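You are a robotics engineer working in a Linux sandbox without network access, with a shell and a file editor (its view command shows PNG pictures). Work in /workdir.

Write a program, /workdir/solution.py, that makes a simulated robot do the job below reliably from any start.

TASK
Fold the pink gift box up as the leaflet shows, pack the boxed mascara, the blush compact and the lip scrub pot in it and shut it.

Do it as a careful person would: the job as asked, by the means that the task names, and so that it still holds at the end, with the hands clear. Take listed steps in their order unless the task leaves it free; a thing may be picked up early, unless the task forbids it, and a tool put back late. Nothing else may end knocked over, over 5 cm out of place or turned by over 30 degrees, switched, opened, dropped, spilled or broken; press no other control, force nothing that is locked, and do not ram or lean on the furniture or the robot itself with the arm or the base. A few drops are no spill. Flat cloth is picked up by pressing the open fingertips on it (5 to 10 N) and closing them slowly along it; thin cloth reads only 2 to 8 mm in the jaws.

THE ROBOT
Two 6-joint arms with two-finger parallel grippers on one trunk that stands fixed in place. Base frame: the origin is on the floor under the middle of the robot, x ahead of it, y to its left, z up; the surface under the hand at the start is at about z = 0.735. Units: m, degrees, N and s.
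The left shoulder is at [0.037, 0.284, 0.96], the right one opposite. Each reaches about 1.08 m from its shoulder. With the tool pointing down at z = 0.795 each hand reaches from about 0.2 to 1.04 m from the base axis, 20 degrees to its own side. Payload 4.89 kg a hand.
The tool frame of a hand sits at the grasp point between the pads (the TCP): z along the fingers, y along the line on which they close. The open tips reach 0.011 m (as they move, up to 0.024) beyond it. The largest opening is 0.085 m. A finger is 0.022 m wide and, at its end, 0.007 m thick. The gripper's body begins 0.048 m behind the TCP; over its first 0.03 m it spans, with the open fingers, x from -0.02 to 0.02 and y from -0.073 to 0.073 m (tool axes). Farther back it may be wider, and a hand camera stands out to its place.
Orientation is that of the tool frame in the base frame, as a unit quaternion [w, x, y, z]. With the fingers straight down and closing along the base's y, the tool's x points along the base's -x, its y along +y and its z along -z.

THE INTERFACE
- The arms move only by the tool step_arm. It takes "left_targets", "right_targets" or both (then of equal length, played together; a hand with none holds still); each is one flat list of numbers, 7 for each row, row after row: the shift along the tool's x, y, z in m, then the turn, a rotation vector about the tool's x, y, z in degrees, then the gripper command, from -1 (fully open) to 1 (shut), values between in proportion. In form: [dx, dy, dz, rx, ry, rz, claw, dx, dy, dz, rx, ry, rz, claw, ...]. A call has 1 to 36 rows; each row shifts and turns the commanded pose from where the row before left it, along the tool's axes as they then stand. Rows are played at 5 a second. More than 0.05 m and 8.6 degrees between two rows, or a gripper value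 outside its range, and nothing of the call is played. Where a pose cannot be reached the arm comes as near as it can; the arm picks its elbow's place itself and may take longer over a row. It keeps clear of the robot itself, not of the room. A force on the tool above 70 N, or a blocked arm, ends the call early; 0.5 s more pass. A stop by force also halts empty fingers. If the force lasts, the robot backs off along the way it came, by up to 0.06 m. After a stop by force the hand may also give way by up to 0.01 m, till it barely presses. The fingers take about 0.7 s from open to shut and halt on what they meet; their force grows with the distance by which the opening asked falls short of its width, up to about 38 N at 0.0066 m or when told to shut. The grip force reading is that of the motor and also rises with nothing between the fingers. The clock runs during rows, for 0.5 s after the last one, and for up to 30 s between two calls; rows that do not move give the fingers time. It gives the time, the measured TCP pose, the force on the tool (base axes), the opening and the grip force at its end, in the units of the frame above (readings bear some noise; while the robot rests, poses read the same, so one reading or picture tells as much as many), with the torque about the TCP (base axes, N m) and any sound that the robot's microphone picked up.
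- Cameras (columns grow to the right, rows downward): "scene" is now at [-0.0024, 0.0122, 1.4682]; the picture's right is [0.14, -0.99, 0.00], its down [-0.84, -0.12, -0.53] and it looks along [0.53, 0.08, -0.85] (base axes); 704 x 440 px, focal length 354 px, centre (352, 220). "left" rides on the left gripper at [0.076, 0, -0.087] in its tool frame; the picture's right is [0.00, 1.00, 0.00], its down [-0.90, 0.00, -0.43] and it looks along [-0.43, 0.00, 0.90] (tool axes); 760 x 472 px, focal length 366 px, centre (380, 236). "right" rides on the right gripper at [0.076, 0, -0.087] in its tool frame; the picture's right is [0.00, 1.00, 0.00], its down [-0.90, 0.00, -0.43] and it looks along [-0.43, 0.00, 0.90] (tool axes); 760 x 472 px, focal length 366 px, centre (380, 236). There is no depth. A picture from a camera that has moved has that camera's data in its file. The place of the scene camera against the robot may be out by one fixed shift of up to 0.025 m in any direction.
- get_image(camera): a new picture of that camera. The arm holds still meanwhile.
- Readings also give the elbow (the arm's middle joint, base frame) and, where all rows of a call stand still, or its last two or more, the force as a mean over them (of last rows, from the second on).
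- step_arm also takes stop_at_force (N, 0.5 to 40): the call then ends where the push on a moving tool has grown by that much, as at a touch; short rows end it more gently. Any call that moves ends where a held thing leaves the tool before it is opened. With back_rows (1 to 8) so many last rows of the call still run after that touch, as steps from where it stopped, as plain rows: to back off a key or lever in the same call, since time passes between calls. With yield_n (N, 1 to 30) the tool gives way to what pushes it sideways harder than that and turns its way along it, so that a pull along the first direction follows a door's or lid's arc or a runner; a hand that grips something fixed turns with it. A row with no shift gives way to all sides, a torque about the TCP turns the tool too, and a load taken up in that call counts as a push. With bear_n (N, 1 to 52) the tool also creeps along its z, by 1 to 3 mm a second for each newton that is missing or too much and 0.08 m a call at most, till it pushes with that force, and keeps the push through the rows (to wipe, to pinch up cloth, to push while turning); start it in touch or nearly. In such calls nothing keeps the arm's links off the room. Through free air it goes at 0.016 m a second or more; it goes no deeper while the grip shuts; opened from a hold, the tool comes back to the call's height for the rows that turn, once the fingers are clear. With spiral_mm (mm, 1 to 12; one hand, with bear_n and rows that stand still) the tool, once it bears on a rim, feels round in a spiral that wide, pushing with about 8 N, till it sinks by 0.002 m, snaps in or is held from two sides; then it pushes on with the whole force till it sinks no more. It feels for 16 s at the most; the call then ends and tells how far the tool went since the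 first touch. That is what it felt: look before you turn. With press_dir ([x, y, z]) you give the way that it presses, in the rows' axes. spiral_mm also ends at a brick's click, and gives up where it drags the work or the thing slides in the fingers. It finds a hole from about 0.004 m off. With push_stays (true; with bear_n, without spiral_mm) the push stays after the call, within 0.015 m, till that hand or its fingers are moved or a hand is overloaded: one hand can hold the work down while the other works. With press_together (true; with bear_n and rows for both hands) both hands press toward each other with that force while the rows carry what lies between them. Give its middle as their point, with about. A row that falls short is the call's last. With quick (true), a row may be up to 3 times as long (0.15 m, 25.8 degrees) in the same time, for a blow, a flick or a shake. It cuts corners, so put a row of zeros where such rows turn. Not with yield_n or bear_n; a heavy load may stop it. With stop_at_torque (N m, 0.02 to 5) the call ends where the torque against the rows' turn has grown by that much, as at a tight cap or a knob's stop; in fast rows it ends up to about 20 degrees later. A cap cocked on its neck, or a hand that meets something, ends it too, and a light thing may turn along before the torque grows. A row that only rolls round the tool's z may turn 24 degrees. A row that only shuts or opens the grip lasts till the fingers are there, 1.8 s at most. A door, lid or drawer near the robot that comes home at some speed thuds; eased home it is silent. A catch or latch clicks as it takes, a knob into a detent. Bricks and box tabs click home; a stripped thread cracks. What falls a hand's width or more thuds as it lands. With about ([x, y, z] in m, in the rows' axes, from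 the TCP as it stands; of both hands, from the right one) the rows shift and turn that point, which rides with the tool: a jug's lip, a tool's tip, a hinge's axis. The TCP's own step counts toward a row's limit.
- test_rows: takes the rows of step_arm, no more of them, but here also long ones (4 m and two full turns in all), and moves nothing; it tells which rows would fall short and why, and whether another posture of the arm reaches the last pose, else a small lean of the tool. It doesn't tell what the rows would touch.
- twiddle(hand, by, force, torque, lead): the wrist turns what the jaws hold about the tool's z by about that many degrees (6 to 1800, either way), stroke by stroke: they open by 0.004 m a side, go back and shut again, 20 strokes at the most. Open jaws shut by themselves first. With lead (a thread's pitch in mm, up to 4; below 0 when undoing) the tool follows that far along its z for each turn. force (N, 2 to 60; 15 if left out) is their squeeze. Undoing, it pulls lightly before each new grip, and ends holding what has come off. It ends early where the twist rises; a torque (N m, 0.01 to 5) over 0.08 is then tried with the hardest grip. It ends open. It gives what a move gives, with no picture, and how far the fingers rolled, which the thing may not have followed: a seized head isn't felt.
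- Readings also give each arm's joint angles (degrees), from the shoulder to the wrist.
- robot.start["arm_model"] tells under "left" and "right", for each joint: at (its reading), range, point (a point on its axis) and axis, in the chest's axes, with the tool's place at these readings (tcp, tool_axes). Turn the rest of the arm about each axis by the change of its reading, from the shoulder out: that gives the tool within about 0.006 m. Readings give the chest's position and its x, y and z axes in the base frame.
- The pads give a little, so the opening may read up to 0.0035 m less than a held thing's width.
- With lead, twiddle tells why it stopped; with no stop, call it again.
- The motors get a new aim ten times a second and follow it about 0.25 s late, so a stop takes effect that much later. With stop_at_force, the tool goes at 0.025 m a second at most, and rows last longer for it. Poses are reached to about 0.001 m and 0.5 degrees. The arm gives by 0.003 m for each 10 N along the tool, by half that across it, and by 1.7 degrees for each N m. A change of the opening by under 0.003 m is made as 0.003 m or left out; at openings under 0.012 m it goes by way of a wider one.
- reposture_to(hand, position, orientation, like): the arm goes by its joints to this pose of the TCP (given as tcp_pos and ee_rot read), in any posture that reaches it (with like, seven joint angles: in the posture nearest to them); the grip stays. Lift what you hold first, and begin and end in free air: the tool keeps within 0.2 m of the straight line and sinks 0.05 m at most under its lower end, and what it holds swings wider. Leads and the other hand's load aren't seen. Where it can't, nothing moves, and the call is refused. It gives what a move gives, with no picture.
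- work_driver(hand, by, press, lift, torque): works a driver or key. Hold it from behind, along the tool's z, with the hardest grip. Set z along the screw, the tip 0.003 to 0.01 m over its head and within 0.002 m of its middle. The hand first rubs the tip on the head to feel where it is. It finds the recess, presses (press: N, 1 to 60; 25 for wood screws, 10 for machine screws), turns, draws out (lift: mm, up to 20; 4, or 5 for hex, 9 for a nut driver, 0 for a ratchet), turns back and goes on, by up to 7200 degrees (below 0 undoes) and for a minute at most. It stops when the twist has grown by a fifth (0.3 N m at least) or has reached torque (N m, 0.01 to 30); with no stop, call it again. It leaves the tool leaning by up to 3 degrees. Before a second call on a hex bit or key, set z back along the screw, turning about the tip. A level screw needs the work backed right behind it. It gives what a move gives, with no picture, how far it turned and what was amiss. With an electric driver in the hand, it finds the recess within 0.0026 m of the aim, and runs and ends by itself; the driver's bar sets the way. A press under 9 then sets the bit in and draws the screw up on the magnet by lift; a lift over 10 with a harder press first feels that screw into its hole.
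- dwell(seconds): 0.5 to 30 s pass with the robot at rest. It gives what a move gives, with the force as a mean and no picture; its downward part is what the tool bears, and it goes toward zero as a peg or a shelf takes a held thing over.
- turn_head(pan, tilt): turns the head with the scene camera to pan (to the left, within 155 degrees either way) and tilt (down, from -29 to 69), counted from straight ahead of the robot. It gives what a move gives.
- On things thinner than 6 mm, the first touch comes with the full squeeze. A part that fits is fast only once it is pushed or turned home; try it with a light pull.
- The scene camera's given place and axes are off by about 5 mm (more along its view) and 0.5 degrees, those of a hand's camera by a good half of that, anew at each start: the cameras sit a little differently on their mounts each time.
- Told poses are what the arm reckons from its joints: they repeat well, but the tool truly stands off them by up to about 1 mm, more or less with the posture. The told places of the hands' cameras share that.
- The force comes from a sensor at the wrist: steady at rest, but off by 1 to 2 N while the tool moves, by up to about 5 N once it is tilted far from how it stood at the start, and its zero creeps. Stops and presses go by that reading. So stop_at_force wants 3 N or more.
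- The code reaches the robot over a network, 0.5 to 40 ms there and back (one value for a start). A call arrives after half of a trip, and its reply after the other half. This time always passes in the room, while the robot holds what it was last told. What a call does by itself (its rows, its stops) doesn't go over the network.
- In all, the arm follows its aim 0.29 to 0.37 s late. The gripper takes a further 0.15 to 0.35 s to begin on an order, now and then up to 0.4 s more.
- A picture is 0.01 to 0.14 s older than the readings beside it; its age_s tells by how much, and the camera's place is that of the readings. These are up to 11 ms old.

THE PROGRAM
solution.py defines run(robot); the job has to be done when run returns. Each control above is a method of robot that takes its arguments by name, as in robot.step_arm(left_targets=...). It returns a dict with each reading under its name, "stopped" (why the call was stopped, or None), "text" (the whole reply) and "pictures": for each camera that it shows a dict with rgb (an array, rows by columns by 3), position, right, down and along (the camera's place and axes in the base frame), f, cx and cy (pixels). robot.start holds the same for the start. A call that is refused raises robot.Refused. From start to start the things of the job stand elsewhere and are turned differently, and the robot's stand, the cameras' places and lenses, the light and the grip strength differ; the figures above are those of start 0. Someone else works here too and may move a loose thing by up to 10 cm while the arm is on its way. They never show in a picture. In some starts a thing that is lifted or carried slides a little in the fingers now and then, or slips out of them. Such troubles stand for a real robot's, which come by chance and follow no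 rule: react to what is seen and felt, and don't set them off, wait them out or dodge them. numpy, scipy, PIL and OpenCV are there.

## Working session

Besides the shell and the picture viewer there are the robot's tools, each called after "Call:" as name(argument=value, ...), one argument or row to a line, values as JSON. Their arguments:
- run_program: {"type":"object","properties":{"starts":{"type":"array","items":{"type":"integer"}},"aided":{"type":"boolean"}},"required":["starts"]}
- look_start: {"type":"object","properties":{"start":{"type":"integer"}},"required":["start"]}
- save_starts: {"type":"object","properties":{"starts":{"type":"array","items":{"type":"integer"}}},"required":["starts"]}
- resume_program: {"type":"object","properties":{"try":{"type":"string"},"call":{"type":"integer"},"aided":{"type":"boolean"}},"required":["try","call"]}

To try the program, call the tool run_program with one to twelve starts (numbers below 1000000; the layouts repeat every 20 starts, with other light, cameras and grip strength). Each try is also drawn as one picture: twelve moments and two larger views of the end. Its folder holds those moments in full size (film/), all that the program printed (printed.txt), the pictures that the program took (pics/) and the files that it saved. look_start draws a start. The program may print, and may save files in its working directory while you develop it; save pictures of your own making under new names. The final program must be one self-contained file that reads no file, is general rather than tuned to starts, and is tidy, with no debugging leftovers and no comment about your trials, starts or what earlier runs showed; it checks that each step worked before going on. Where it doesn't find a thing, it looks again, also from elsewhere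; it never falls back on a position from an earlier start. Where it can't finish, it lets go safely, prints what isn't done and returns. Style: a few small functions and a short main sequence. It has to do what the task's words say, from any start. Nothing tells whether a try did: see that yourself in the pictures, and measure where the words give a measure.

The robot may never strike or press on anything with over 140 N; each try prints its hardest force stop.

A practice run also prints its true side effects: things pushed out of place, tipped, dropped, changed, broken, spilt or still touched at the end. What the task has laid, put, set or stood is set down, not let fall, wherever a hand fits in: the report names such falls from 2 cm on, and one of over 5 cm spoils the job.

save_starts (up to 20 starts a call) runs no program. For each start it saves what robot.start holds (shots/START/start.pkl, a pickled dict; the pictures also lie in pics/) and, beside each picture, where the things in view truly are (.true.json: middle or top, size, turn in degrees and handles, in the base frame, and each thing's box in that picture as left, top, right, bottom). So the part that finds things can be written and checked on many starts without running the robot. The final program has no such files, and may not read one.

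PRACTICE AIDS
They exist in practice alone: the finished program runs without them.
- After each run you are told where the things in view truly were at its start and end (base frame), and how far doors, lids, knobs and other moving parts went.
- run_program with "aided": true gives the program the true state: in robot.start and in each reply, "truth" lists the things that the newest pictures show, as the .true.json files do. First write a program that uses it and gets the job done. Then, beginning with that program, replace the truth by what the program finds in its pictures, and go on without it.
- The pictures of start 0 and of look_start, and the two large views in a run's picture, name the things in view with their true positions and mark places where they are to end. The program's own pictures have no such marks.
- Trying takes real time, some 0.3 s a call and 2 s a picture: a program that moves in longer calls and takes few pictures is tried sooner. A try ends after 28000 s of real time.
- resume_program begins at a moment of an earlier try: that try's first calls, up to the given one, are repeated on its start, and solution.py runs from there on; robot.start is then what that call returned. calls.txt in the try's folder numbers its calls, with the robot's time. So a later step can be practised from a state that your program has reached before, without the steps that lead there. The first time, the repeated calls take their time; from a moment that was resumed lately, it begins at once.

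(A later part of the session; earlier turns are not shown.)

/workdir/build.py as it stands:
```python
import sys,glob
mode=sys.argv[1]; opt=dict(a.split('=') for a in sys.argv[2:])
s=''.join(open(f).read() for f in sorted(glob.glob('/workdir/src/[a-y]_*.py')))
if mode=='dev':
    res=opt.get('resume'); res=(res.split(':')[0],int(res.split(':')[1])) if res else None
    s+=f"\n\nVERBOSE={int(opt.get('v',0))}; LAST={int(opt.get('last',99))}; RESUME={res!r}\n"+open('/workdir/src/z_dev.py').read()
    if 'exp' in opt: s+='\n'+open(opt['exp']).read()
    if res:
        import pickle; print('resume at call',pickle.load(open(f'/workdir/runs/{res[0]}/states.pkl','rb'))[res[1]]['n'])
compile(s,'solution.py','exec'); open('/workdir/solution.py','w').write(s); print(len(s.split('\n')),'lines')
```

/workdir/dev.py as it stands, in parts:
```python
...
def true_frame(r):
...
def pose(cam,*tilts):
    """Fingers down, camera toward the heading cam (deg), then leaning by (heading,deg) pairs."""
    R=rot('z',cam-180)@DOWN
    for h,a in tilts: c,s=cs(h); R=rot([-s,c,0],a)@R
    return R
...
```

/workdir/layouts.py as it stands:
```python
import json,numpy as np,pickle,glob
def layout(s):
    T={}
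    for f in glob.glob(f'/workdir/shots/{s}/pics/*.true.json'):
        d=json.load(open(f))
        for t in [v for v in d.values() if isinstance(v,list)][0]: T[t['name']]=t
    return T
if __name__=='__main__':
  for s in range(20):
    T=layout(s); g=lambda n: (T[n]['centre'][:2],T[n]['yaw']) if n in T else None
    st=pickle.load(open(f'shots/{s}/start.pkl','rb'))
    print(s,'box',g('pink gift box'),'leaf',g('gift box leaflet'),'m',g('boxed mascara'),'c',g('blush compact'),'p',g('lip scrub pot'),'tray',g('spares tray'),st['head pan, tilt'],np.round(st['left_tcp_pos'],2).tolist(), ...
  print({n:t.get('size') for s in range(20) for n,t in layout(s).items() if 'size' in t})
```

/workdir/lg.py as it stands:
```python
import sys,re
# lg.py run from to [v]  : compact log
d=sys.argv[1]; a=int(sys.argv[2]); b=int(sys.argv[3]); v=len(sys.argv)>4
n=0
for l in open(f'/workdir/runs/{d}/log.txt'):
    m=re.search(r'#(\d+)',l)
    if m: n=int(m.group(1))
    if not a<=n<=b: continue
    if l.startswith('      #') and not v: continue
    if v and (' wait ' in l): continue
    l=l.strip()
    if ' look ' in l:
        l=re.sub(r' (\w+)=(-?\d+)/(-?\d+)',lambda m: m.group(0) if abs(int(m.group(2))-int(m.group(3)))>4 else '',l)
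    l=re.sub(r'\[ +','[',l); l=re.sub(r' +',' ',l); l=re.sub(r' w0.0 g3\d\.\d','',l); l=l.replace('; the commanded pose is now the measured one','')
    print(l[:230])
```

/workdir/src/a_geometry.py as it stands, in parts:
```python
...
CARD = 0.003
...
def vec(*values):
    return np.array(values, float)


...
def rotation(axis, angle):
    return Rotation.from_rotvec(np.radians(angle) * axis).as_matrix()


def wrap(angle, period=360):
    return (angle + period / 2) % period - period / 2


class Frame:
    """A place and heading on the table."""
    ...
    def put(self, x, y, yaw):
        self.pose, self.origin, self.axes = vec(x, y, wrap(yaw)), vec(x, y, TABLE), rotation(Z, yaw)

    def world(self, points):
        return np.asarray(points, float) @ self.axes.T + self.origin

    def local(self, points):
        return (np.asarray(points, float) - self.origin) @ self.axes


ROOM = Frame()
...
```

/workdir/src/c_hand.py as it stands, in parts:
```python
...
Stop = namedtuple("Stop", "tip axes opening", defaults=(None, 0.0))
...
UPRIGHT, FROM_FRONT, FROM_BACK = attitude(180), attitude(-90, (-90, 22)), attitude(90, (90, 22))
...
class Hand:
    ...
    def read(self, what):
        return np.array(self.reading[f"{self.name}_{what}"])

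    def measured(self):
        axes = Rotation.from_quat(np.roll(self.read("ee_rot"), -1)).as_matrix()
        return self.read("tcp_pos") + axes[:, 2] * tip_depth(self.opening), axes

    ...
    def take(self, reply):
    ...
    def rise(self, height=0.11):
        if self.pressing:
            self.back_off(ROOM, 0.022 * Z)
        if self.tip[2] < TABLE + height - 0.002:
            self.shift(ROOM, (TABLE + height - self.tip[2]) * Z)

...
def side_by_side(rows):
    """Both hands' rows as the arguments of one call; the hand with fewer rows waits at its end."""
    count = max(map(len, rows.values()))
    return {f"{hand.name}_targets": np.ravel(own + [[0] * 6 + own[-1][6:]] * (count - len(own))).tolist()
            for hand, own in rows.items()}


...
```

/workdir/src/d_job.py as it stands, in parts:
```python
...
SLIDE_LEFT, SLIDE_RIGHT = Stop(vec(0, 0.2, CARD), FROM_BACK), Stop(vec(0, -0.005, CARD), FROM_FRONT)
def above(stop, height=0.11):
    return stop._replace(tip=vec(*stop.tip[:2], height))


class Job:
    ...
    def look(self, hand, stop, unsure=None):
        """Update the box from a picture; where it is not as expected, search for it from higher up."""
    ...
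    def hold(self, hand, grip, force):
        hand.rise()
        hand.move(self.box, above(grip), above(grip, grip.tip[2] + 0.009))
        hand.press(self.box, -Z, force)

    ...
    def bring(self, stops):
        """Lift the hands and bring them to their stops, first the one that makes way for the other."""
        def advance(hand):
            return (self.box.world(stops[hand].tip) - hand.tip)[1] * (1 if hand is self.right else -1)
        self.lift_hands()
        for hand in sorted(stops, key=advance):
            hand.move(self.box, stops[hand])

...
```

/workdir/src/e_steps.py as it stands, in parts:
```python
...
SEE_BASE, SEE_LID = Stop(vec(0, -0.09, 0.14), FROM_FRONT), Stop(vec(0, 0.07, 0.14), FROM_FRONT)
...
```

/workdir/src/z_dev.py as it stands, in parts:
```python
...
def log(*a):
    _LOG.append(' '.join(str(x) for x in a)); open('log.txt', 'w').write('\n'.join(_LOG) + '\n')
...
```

Call:
resume_program(
  try="047_start19",
  call=293,
  aided=true,
)

```text
start 19: the program ran to its end; ended at 1024 s after 294 calls; force stops 0; side effects: none; picture: runs/055_start19/film.png
truly, at the start (base frame, m): pink gift box middle [0.432, 0.113, 0.736], turned 10.0 degrees; boxed mascara middle [0.445, -0.16, 0.749], turned 102.0 degrees; pink gift box inside top [0.431, 0.114, 0.738], turned 10.0 degrees; blush compact middle [0.522, -0.163, 0.748], turned 85.0 degrees; lip scrub pot middle [0.593, -0.129, 0.749], turned 106.0 degrees; gift box leaflet middle [0.724, 0.186, 0.868], turned -92.0 degrees; pink gift box right back ear middle [0.522, 0.221, 0.736], turned to 0.0 degrees (shut 90.0, open 0.0); pink gift box right side middle [0.539, 0.132, 0.736], turned to -0.0 degrees (shut 90.0, open 0.0); pink gift box back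 wall middle [0.415, 0.202, 0.736], turned to -0.0 degrees (shut 90.0, open 0.0); pink gift box right lid wing middle [0.496, 0.308, 0.736], turned to 0.0 degrees (shut 90.0, open 0.0); spares tray middle [0.523, -0.151, 0.743], turned 97.0 degrees; pink gift box lid middle [0.4, 0.287, 0.736], turned to -0.0 degrees (shut 90.0, open 0.0); pink gift box right front ear middle [0.555, 0.041, 0.736], turned to -0.0 degrees (shut 90.0, open 0.0); pink gift box front wall middle [0.448, 0.023, 0.736], turned to -0.0 degrees (shut 90.0, open 0.0); pink gift box wall top middle [0.453, -0.005, 0.736], turned to -0.0 degrees (shut 90.0, open 0.0); pink gift box inner wall middle [0.458, -0.032, 0.736], turned to 0.0 degrees (shut 90.0, open 0.0)
truly, at the end (base frame, m): pink gift box middle [0.449, 0.158, 0.736], turned 2.0 degrees; boxed mascara middle [0.448, 0.195, 0.748], turned 2.0 degrees; pink gift box inside top [0.449, 0.16, 0.738], turned 2.0 degrees; blush compact middle [0.426, 0.145, 0.748], turned 161.0 degrees; lip scrub pot middle [0.49, 0.148, 0.749], turned 97.0 degrees; pink gift box wall top middle [0.451, 0.095, 0.786], turned to 89.6 degrees (shut 90.0, open 0.0); pink gift box lid flap middle [0.451, 0.103, 0.768], turned to 88.2 degrees (shut 90.0, open 0.0); pink gift box front wall middle [0.451, 0.091, 0.761], turned to 89.4 degrees (shut 90.0, open 0.0); pink gift box inner wall middle [0.451, 0.099, 0.761], turned to 89.5 degrees (shut 90.0, open 0.0); pink gift box left front ear middle [0.396, 0.093, 0.761], turned to 89.6 degrees (shut 90.0, open 0.0); pink gift box right front ear middle [0.506, 0.096, 0.761], turned to 89.6 degrees (shut 90.0, open 0.0); pink gift box lid middle [0.449, 0.166, 0.787], turned to 91.2 degrees (shut 90.0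, open 0.0); pink gift box left lid wing middle [0.373, 0.16, 0.769], turned to 100.1 degrees (shut 90.0, open 0.0); pink gift box right lid wing middle [0.527, 0.164, 0.769], turned to 96.7 degrees (shut 90.0, open 0.0); pink gift box left side middle [0.365, 0.156, 0.761], turned to 89.9 degrees (shut 90.0, open 0.0); pink gift box right side middle [0.534, 0.161, 0.761], turned to 89.6 degrees (shut 90.0, open 0.0)
truly, parts that move: pink gift box right back ear turns from 90 (shut) to 0 (open) degrees: 0 at the start, 0 to 90.4 on the way, 90.4 at the end; pink gift box right side turns from 90 (shut) to 0 (open) degrees: -0 at the start, -0 to 89.6 on the way, 89.6 at the end; pink gift box back wall turns from 90 (shut) to 0 (open) degrees: -0 at the start, -0 to 90.5 on the way, 88.4 at the end; pink gift box right lid wing turns from 90 (shut) to 0 (open) degrees: 0 at the start, 0 to 162.8 on the way, 96.7 at the end; pink gift box lid turns from 90 (shut) to 0 (open) degrees: -0 at the start, -1.3 to 92.6 on the way, 91.2 at the end; pink gift box right front ear turns from 90 (shut) to 0 (open) degrees: -0 at the start, -0 to 90.1 on the way, 89.6 at the end; pink gift box front wall turns from 90 (shut) to 0 (open) degrees: -0 at the start, -0 to 90.5 on the way, 89.4 at the end; pink gift box wall top turns from 90 (shut) to 0 (open) degrees: -0 at the start, -0 to 89.6 on the way, 89.6 at the end
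folding the flap: the box is not to be seen as it should be
```

```bash
cd /workdir; python lg.py 055_start19 340 900 | cut -c1-170 | head -120
```

```text
== 6 the wings and flap #346 573s real 156s
#349 576s look l (0.446,0.157,0.9) a=0.87/211 err(-0.0,0.9,-0.3)
low agreement 0.48 229 [0.446 0.156 0.829]
low agreement 0.2 119 [0.365 0.19 -22.756]
low agreement 0.15 156 [0.359 0.187 -24.446]
low agreement 0.11 290 [0.373 0.184 -19.799]
#376 618s look l (0.448,0.156,1.3) a=0.94/342 err(2.2,-0.2,0.1)
#382 627s look l (0.446,0.156,1.0) a=0.79/195 err(-0.2,-0.4,-0.3) BW=1/7
#392 650s look l flap (0.446,0.156,0.9) a=0.66/196 err(-0.9,-1.0,-0.4) BW=-1/7 LBE=85/90
#400 661s look r (0.447,0.155,1.4) a=0.94/244 err(0.3,-1.6,0.2)
#406 668s look r (0.449,0.155,1.8) a=0.70/246 err(2.2,-2.0,0.6) BW=-1/8 LBE=84/90 RBE=83/90
#420 687s look r left wing (0.450,0.155,2.0) a=0.70/249 err(2.5,-2.2,0.7) BW=-1/8 LBE=84/90 RBE=82/90
#423 690s look r (0.450,0.155,2.0) a=0.71/251 err(2.7,-2.4,0.7) BW=-1/8 LBE=83/90 RBE=81/90
#433 717s look r left wing (0.446,0.156,0.9) a=0.71/231 err(-0.8,-1.1,-0.4) BW=-2/8 LBE=83/90 RBE=84/90
#436 720s look r (0.446,0.156,0.8) a=0.72/231 err(-0.9,-1.1,-0.5) BW=-2/8 LBE=84/90 RBE=84/90
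#450 740s look r right wing (0.446,0.156,0.7) a=0.71/230 err(-1.6,-0.5,-0.6) BW=-2/8 LBE=85/90 RBE=84/90
#453 742s look r (0.446,0.157,0.7) a=0.73/226 err(-1.6,-0.1,-0.6) BW=-2/8 LBE=85/90 RBE=85/90
#463 770s look r right wing (0.446,0.161,1.1) a=0.72/223 err(-0.8,3.8,-0.2) BW=-1/8
== 7 standing the lid up #463 770s real 523s
#470 780s look l (0.448,0.156,1.3) a=0.95/380 err(1.1,-0.3,0.2)
#476 785s look l (0.449,0.156,1.3) a=0.93/383 err(1.6,-0.1,0.2)
#490 829s look l back wall (0.451,0.157,1.2) a=0.78/394 err(1.9,-1.3,-0.1) LW=100 LID=2 RW=96
== 8 packing #490 829s real 639s
#495 835s look r (0.449,0.157,1.6) a=0.82/207 err(0.1,-1.0,0.4) BW=45 LBE=88 RBE=89
#498 item boxed mascara None [0.445, -0.16, 0.749]
#501 item lip scrub pot None [0.593, -0.129, 0.749]
#516 item blush compact None [0.522, -0.163, 0.748]
#516 item lip scrub pot [0.596 -0.136 0. ] [0.593, -0.129, 0.749]
#519 887s look r (0.449,0.157,1.5) a=0.85/209 err(0.1,-1.1,0.2) BW=44 LBE=88 RBE=90
#522 item boxed mascara None [0.448, 0.194, 0.748]
#537 item boxed mascara [0.452 0.194 0. ] [0.448, 0.194, 0.748]
#537 item lip scrub pot [0.596 -0.134 0. ] [0.593, -0.129, 0.749]
#540 929s look r (0.449,0.157,1.4) a=0.81/201 err(0.1,-1.3,0.1) BW=42 LBE=89 RBE=90
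#543 item boxed mascara None [0.448, 0.194, 0.748]
#543 item blush compact [0.524 0.09 0. ] [0.425, 0.145, 0.748]
#558 item boxed mascara None [0.448, 0.195, 0.748]
== 9 shutting the lid #558 962s real 833s
#561 970s look r (0.449,0.157,1.5) a=0.76/189 err(-0.0,-1.5,0.2) LW=95 LID=5 RW=95
#566 975s look l (0.451,0.158,1.1) a=0.82/370 err(2.0,-0.1,-0.3) FL=89/84 LW=95 LID=2 RW=96
#587 1024s look r lid (0.450,0.157,1.6) a=0.73/241 err(0.6,-1.7,-0.3) BW=86 LBE=89 LW=95/100 RBE=90
== end #587 1024s real 952s err(0.6,-1.7,-0.3) BW=86 FL=88/88 LBE=89 LW=95/100 LID=91/91 RBE=90 RW=95/97
```

View /workdir/runs/055_start19/film.png

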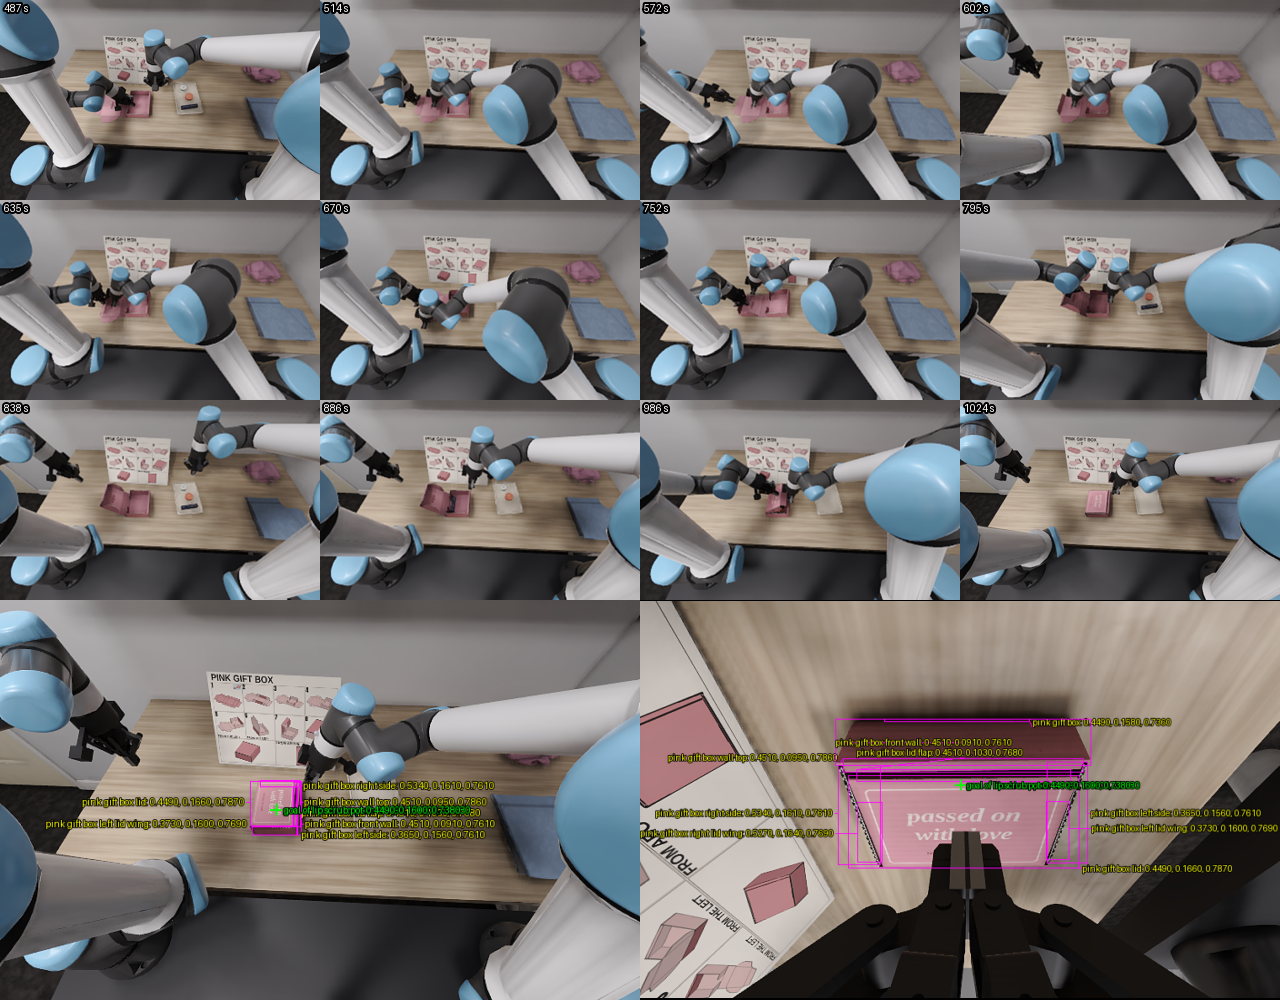

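```bash
cd /workdir
ls runs | tail -8; cut -c1-200 runs/053_start19/log.txt | tail -60
```

```text
048_start7
049_start7
050_start7
051_start7
052_start7
053_start19
054_start19
055_start19
== 1 exp #38 0s real 0s
 #43 63s look r  (0.432,0.111,10.4) a=0.96/255 err(0.2,-1.5,0.1)
EXP (0.03, 0, 0) 8 None [26.   1.6 -0. ] 
EXP (0, 0, -10) 8 None [ 1.1  0.2 -2. ] 
EXP (-0.03, 0, 0) 20 None [-24.4   1.2   0.4] 
EXP (0, 0, 10) 20 None [ 1.9 -1.9  1.3] 
EXP (0, 0.03, 0) 8 None [ 1.7 25.4  0.2] 
EXP (0, 0, -10) 4 None [ 0.1  0.6 -1.3] 
EXP (0, -0.03, 0) 20 None [  1.1 -23.7   0. ] 
EXP (0, 0, 10) 12 20 [ 0.6 -1.2  1.1] 
   #138 ! stopped in row 11 (left hand): the force on the tool passed its limit at 70 N (the readings are from after the stop); the commanded pose is now the me
Traceback (most recent call last):
  File "solution.py", line 1243, in run
    try: STEPS[k][1](job)
         ~~~~~~~~~~~^^^^^
  File "solution.py", line 1262, in exp
    _slide(job, Frame(*(t0 + d)), force, count)
    ~~~~~~^^^^^^^^^^^^^^^^^^^^^^^^^^^^^^^^^^^^^
  File "solution.py", line 657, in slide
    hand.take(reply)
    ~~~~~~~~~^^^^^^^
  File "solution.py", line 1256, in take
    return _take(h, reply)
  File "solution.py", line 501, in take
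    raise (Slipped if why and "left the tool" in why else Trouble)(why or "a pose is out of reach")
<run_path>.Trouble: stopped in row 11 (left hand): the force on the tool passed its limit at 70 N (the readings are from after the stop); the commanded pose is now the measured one
 
== end #138 213s real 259s err(7.2,33.5,-16.9)
```

```bash
cd /workdir; cat > x_slide.py <<'EOF'
def _true(job):
    F = _dev.true_frame({'truth': job.robot.truth}); return vec(F.o[0], F.o[1], F.yaw)
def xslide(job, goal, spots, force, vertical=True, rate=1):
    box, turn = job.box, wrap(goal.pose[2] - job.box.pose[2])
    across = rotation(Z, -box.pose[2] - turn / 2)
    grips = {h: Stop(vec(*p, CARD), across @ a) for h, p, a in zip((job.left, job.right), spots, (FROM_BACK, FROM_FRONT))}
    job.bring({hand: above(grip, 0.11) for hand, grip in grips.items()})
    for hand, grip in grips.items(): job.hold(hand, grip, force)
    count = min(int(max(np.hypot(*(goal.pose - box.pose)[:2]) / 0.005, abs(turn) / 1.5) / rate) + 1, 30)
    shares = np.clip(np.arange(-2, count + 3) / count, 0, 1)
    frames = [Frame(*box.pose + share * vec(*(goal.pose - box.pose)[:2], turn)) for share in shares]
    rows = {}; p0 = {h: h.measured()[0] for h in grips}; want = {}
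    for hand in grips:
        tip, axes = box.local(hand.tip), box.axes.T @ hand.axes
        stops = [Stop(ROOM.local(frame.world(tip)), frame.axes @ axes) for frame in frames]
        rows[hand], (hand.tip, hand.axes, _) = hand.rows(ROOM, stops, 1, 90); want[hand] = hand.tip - p0[hand]
    opt = dict(press_dir=(-Z @ FROM_BACK).tolist()) if vertical else {}
    reply = job.robot.step_arm(bear_n=force, **opt, **side_by_side(rows))
    t1 = _true(job)
    for hand in grips:
        hand.take(reply); log('    ', hand.name, 'want', (want[hand]*1000).round(1), 'went', ((hand.measured()[0]-p0[hand])*1000).round(1), hand.read('contact_force'))
    for hand in grips: hand.rise()
def exp(job):
    job.bring({job.left: above(SLIDE_LEFT), job.right: SEE_LID}); job.look(job.right, SEE_LID)
    ends, ears, mid = ((0, 0.259), (0, -0.147)), ((-0.109, 0.09), (0.109, -0.093)), ((0, 0.2), (0, -0.005))
    for d, spots, force, vert, rate in [((0,0,-10),ends,8,True,1),((0,0,20),ends,15,True,1),((0,0,-20),ears,10,True,1),((0,0,20),((0.1,0.19),(-0.109,-0.093)),10,True,2),((-0.03,0,0),ends,10,True,1),((0,0.08,0),mid,10,True,1),((0,-0.03,0),mid,10,True,1),((0.012,0,0),mid,10,True,1)]:
        t0 = _true(job); job.box.put(*t0)
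        xslide(job, Frame(*(t0 + d)), spots, force, vert, rate)
        log('EXP', d, spots, force, rate, ((_true(job) - t0) * (1000, 1000, 1)).round(1))
STEPS = (STEPS[0], ('exp', exp))
EOF
python build.py dev resume=047_start19:1 exp=x_slide.py; python - <<'EOF'
from layouts import layout
import numpy as np
for s in range(20):
    t=layout(s)
    print(s, {k[:9]:(np.round(v.get('centre',[0])[:2],2).tolist(), v.get('yaw')) for k,v in t.items() if k in('pink gift box','spares tray','gift box leaflet')})
EOF
```

```text
resume at call 38
1287 lines
0 {'pink gift': ([0.45, 0.25], -12.0), 'gift box ': ([0.8, 0.19], -75.0)}
1 {'pink gift': ([0.52, 0.07], 4.0), 'gift box ': ([0.78, 0.15], -86.0), 'spares tr': ([0.57, -0.28], -135.0)}
2 {'pink gift': ([0.51, 0.13], -1.0), 'gift box ': ([0.82, 0.15], -75.0), 'spares tr': ([0.46, -0.14], 73.0)}
3 {'pink gift': ([0.42, -0.02], 12.0), 'gift box ': ([0.68, 0.11], -76.0)}
4 {'pink gift': ([0.5, 0.27], 0.0)}
5 {'pink gift': ([0.48, 0.24], 11.0), 'gift box ': ([0.79, 0.2], -98.0)}
6 {'pink gift': ([0.39, 0.1], -9.0), 'gift box ': ([0.71, 0.1], -93.0)}
7 {'pink gift': ([0.43, 0.19], 12.0), 'gift box ': ([0.67, 0.2], -84.0)}
8 {'pink gift': ([0.48, 0.23], -29.0), 'gift box ': ([0.8, 0.16], -90.0), 'spares tr': ([0.56, -0.15], 12.0)}
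9 {'pink gift': ([0.46, 0.26], 151.0), 'gift box ': ([0.73, 0.1], -91.0), 'spares tr': ([0.42, -0.21], 164.0)}
10 {'pink gift': ([0.48, 0.2], 20.0), 'gift box ': ([0.75, 0.3], -76.0)}
11 {'pink gift': ([0.42, 0.1], -2.0), 'gift box ': ([0.75, 0.04], -81.0), 'spares tr': ([0.42, -0.23], -130.0)}
12 {'pink gift': ([0.44, 0.19], 20.0), 'gift box ': ([0.72, 0.11], -82.0), 'spares tr': ([0.38, -0.2], 62.0)}
13 {'pink gift': ([0.48, 0.08], -1.0), 'gift box ': ([0.75, 0.06], -85.0)}
14 {'pink gift': ([0.46, 0.19], -13.0), 'spares tr': ([0.44, -0.2], -165.0)}
15 {'pink gift': ([0.51, 0.18], 33.0), 'spares tr': ([0.53, -0.18], -180.0)}
16 {'pink gift': ([0.42, 0.22], -18.0), 'spares tr': ([0.47, -0.12], 149.0), 'gift box ': ([0.7, 0.29], -104.0)}
17 {'pink gift': ([0.41, 0.14], 17.0), 'gift box ': ([0.69, 0.14], -74.0), 'spares tr': ([0.39, -0.14], -102.0)}
18 {'pink gift': ([0.5, 0.21], 5.0), 'gift box ': ([0.8, 0.21], -101.0), 'spares tr': ([0.46, -0.12], 130.0)}
19 {'pink gift': ([0.43, 0.11], 10.0), 'gift box ': ([0.72, 0.19], -92.0), 'spares tr': ([0.52, -0.15], 97.0)}
```

Call:
resume_program(
  try="047_start19",
  call=38,
  aided=true,
)

```text
start 19: the program ran to its end; ended at 93 s after 23 calls; force stops 0; side effects: gift inner is still touched; picture: runs/056_start19/film.png
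truly, at the start (base frame, m): pink gift box middle [0.432, 0.113, 0.736], turned 10.0 degrees; boxed mascara middle [0.445, -0.16, 0.749], turned 102.0 degrees; pink gift box inside top [0.431, 0.114, 0.738], turned 10.0 degrees; blush compact middle [0.522, -0.163, 0.748], turned 85.0 degrees; lip scrub pot middle [0.593, -0.129, 0.749], turned 106.0 degrees; gift box leaflet middle [0.724, 0.186, 0.868], turned -92.0 degrees; pink gift box right back ear middle [0.522, 0.221, 0.736], turned to 0.0 degrees (shut 90.0, open 0.0); pink gift box right side middle [0.539, 0.132, 0.736], turned to -0.0 degrees (shut 90.0, open 0.0); pink gift box back wall middle [0.415, 0.202, 0.736], turned to -0.0 degrees (shut 90.0, open 0.0); pink gift box right lid wing middle [0.496, 0.308, 0.736], turned to 0.0 degrees (shut 90.0, open 0.0); spares tray middle [0.523, -0.151, 0.743], turned 97.0 degrees; pink gift box lid middle [0.4, 0.287, 0.736], turned to -0.0 degrees (shut 90.0, open 0.0); pink gift box right front ear middle [0.555, 0.041, 0.736], turned to -0.0 degrees (shut 90.0, open 0.0); pink gift box front wall middle [0.448, 0.023, 0.736], turned to -0.0 degrees (shut 90.0, open 0.0); pink gift box wall top middle [0.453, -0.005, 0.736], turned to -0.0 degrees (shut 90.0, open 0.0); pink gift box inner wall middle [0.458, -0.032, 0.736], turned to 0.0 degrees (shut 90.0, open 0.0)
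truly, at the end (base frame, m): pink gift box middle [0.434, 0.117, 0.737], turned 18.0 degrees; boxed mascara middle [0.445, -0.16, 0.749], turned 102.0 degrees; pink gift box inside top [0.434, 0.119, 0.738], turned 18.0 degrees; blush compact middle [0.522, -0.163, 0.748], turned 85.0 degrees; pink gift box inner wall middle [0.481, -0.022, 0.736], turned to 0.0 degrees (shut 90.0, open 0.0); pink gift box lid flap middle [0.353, 0.363, 0.737], turned to 0.0 degrees (shut 90.0, open 0.0); pink gift box wall top middle [0.472, 0.004, 0.737], turned to -0.0 degrees (shut 90.0, open 0.0); pink gift box front wall middle [0.463, 0.031, 0.737], turned to -0.0 degrees (shut 90.0, open 0.0); pink gift box lid middle [0.378, 0.286, 0.736], turned to 0.0 degrees (shut 90.0, open 0.0); pink gift box right front ear middle [0.566, 0.064, 0.737], turned to 0.0 degrees (shut 90.0, open 0.0); spares tray middle [0.523, -0.151, 0.743], turned 97.0 degrees; pink gift box left front ear middle [0.361, -0.005, 0.737], turned to 0.0 degrees (shut 90.0, open 0.0); pink gift box right lid wing middle [0.47, 0.319, 0.737], turned to 0.0 degrees (shut 90.0, open 0.0); pink gift box left lid wing middle [0.285, 0.257, 0.737], turned to 0.0 degrees (shut 90.0, open 0.0); pink gift box back wall middle [0.406, 0.204, 0.737], turned to 0.0 degrees (shut 90.0, open 0.0); pink gift box right side middle [0.537, 0.152, 0.737], turned to 0.0 degrees (shut 90.0, open 0.0)
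truly, parts that move: pink gift box right back ear turns from 90 (shut) to 0 (open) degrees: 0 at the start, 0 to 0 on the way, 0 at the end; pink gift box right side turns from 90 (shut) to 0 (open) degrees: -0 at the start, -0 to -0 on the way, 0 at the end; pink gift box back wall turns from 90 (shut) to 0 (open) degrees: -0 at the start, -0 to -0 on the way, 0 at the end; pink gift box right lid wing turns from 90 (shut) to 0 (open) degrees: 0 at the start, 0 to 0 on the way, 0 at the end; pink gift box lid turns from 90 (shut) to 0 (open) degrees: -0 at the start, -0 to -0 on the way, 0 at the end; pink gift box right front ear turns from 90 (shut) to 0 (open) degrees: -0 at the start, -0 to -0 on the way, 0 at the end; pink gift box front wall turns from 90 (shut) to 0 (open) degrees: -0 at the start, -0 to -0 on the way, -0 at the end; pink gift box wall top turns from 90 (shut) to 0 (open) degrees: -0 at the start, -0 to -0 on the way, -0 at the end
FAILED in 1 Trouble('stopped in row 18 (left hand): the arm was blocked; the commanded pose is now the measured one')
```

```bash
cd /workdir; cut -c1-200 runs/056_start19/log.txt | head -14
```

```text
== 1 exp #38 0s real 0s
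 #43 63s look r  (0.432,0.111,10.4) a=0.96/253 err(0.0,-1.6,0.1)
     left want [44.6  4.8  0. ] went [44.6  6.  -0.3] [-2.6  2.9  8.1]
     right want [-25.3  -2.4   0. ] went [-22.8  -3.2   0.2] [ 4.6 -1.5  8.4]
EXP (0, 0, -10) ((0, 0.259), (0, -0.147)) 8 1 [-4.7 -0.6 -6.1]
   #61 ! stopped in row 18 (left hand): the arm was blocked; the commanded pose is now the measured one
   #61 > left hand out of reach, approached as far as the arm can: row 17 (row 17: joint 3 at its end (1 is at the shoulder); short by 0.001 m and 0.0 degrees)
Traceback (most recent call last):
  File "solution.py", line 1249, in run
    try: STEPS[k][1](job)
         ~~~~~~~~~~~^^^^^
  File "solution.py", line 1284, in exp
    xslide(job, Frame(*(t0 + d)), spots, force, vert, rate)
    ~~~~~~^^^^^^^^^^^^^^^^^^^^^^^^^^^^^^^^^^^^^^^^^^^^^^^^^
```

```bash
cd /workdir; python - <<'EOF'
s=open('x_slide.py').read()
i=s.index('    for d, spots'); j=s.index('        t0 = _true')
s=s[:i]+'''    diag=((0.109, 0.09), (-0.109, -0.093)); wing=((0.1,0.19),(0.109,-0.093))
    for d, spots, force, vert, rate in [((0,0,-20),ears,10,True,1),((0,0,20),diag,10,True,1),((0,0,-20),diag,20,True,1),((0,0,20),wing,10,True,2),((0,0,-10),diag,6,True,0.5),((-0.03,0,0),mid,10,True,1),((0,0.08,0),mid,10,True,1),((0,-0.03,0),mid,10,True,2),((0.012,0,0),mid,10,True,1)]:
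'''+s[j:]
open('x_slide.py','w').write(s)
EOF
python build.py dev resume=047_start19:1 exp=x_slide.py
```

```text
resume at call 38
1288 lines
```

Call:
resume_program(
  try="047_start19",
  call=38,
  aided=true,
)

```text
start 19: the program ran to its end; ended at 68 s after 8 calls; force stops 0; side effects: none; picture: runs/057_start19/film.png
truly, at the start (base frame, m): pink gift box middle [0.432, 0.113, 0.736], turned 10.0 degrees; boxed mascara middle [0.445, -0.16, 0.749], turned 102.0 degrees; pink gift box inside top [0.431, 0.114, 0.738], turned 10.0 degrees; blush compact middle [0.522, -0.163, 0.748], turned 85.0 degrees; lip scrub pot middle [0.593, -0.129, 0.749], turned 106.0 degrees; gift box leaflet middle [0.724, 0.186, 0.868], turned -92.0 degrees; pink gift box right back ear middle [0.522, 0.221, 0.736], turned to 0.0 degrees (shut 90.0, open 0.0); pink gift box right side middle [0.539, 0.132, 0.736], turned to -0.0 degrees (shut 90.0, open 0.0); pink gift box back wall middle [0.415, 0.202, 0.736], turned to -0.0 degrees (shut 90.0, open 0.0); pink gift box right lid wing middle [0.496, 0.308, 0.736], turned to 0.0 degrees (shut 90.0, open 0.0); spares tray middle [0.523, -0.151, 0.743], turned 97.0 degrees; pink gift box lid middle [0.4, 0.287, 0.736], turned to -0.0 degrees (shut 90.0, open 0.0); pink gift box right front ear middle [0.555, 0.041, 0.736], turned to -0.0 degrees (shut 90.0, open 0.0); pink gift box front wall middle [0.448, 0.023, 0.736], turned to -0.0 degrees (shut 90.0, open 0.0); pink gift box wall top middle [0.453, -0.005, 0.736], turned to -0.0 degrees (shut 90.0, open 0.0); pink gift box inner wall middle [0.458, -0.032, 0.736], turned to 0.0 degrees (shut 90.0, open 0.0)
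truly, at the end (base frame, m): pink gift box middle [0.432, 0.113, 0.736], turned 10.0 degrees; boxed mascara middle [0.445, -0.16, 0.749], turned 102.0 degrees; pink gift box inside top [0.431, 0.114, 0.738], turned 10.0 degrees; blush compact middle [0.522, -0.163, 0.748], turned 85.0 degrees; lip scrub pot middle [0.593, -0.129, 0.749], turned 106.0 degrees; pink gift box left back ear middle [0.309, 0.182, 0.736], turned to 0.0 degrees (shut 90.0, open 0.0); pink gift box left lid wing middle [0.303, 0.272, 0.736], turned to 0.0 degrees (shut 90.0, open 0.0); pink gift box left side middle [0.325, 0.093, 0.736], turned to -0.0 degrees (shut 90.0, open 0.0); pink gift box right front ear middle [0.555, 0.041, 0.736], turned to -0.0 degrees (shut 90.0, open 0.0); pink gift box back wall middle [0.415, 0.202, 0.736], turned to -0.0 degrees (shut 90.0, open 0.0); pink gift box lid middle [0.4, 0.287, 0.736], turned to -0.0 degrees (shut 90.0, open 0.0); pink gift box right side middle [0.539, 0.132, 0.736], turned to -0.0 degrees (shut 90.0, open 0.0); pink gift box front wall middle [0.448, 0.023, 0.736], turned to -0.0 degrees (shut 90.0, open 0.0); pink gift box wall top middle [0.453, -0.005, 0.736], turned to -0.0 degrees (shut 90.0, open 0.0); pink gift box inner wall middle [0.458, -0.032, 0.736], turned to 0.0 degrees (shut 90.0, open 0.0); pink gift box left front ear middle [0.342, 0.002, 0.736], turned to -0.0 degrees (shut 90.0, open 0.0)
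truly, parts that move: pink gift box right back ear turns from 90 (shut) to 0 (open) degrees: 0 at the start, 0 to 0 on the way, 0 at the end; pink gift box right side turns from 90 (shut) to 0 (open) degrees: -0 at the start, -0 to -0 on the way, -0 at the end; pink gift box back wall turns from 90 (shut) to 0 (open) degrees: -0 at the start, -0 to -0 on the way, -0 at the end; pink gift box right lid wing turns from 90 (shut) to 0 (open) degrees: 0 at the start, 0 to 0 on the way, 0 at the end; pink gift box lid turns from 90 (shut) to 0 (open) degrees: -0 at the start, -0 to -0 on the way, -0 at the end; pink gift box right front ear turns from 90 (shut) to 0 (open) degrees: -0 at the start, -0 to -0 on the way, -0 at the end; pink gift box front wall turns from 90 (shut) to 0 (open) degrees: -0 at the start, -0 to -0 on the way, -0 at the end; pink gift box wall top turns from 90 (shut) to 0 (open) degrees: -0 at the start, -0 to -0 on the way, -0 at the end
FAILED in 1 Trouble('a pose is out of reach')
```

```bash
cd /workdir; cut -c1-200 runs/057_start19/log.txt | head -40
```

```text
== 1 exp #38 0s real 0s
 #43 63s look r  (0.432,0.111,10.4) a=0.96/254 err(0.1,-1.6,0.1)
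   #46 > left hand out of reach, approached as far as the arm can: row 4 (row 4: the arm would meet the robot's body; short by 0.033 m and 0.0 degrees)
ion.py", line 1264, in xslide
    for hand, grip in grips.items(): job.hold(hand, grip, force)
                                     ~~~~~~~~^^^^^^^^^^^^^^^^^^^
  File "solution.py", line 627, in hold
    hand.move(self.box, above(grip), above(grip, grip.tip[2] + 0.009))
    ~~~~~~~~~^^^^^^^^^^^^^^^^^^^^^^^^^^^^^^^^^^^^^^^^^^^^^^^^^^^^^^^^^
  File "solution.py", line 1225, in g
    try: return f(h, *a, **k)
                ~^^^^^^^^^^^^
  File "solution.py", line 506, in move
    return self.play(rows, **options)
           ~~~~~~~~~^^^^^^^^^^^^^^^^^
  File "solution.py", line 491, in play
    if self.take(self.robot.step_arm(**targets, **options)):
       ~~~~~~~~~^^^^^^^^^^^^^^^^^^^^^^^^^^^^^^^^^^^^^^^^^^^
  File "solution.py", line 501, in take
    raise (Slipped if why and "left the tool" in why else Trouble)(why or "a pose is out of reach")
<run_path>.Trouble: a pose is out of reach
 
== end #46 68s real 14s err(0.0,0.0,0.0)
```

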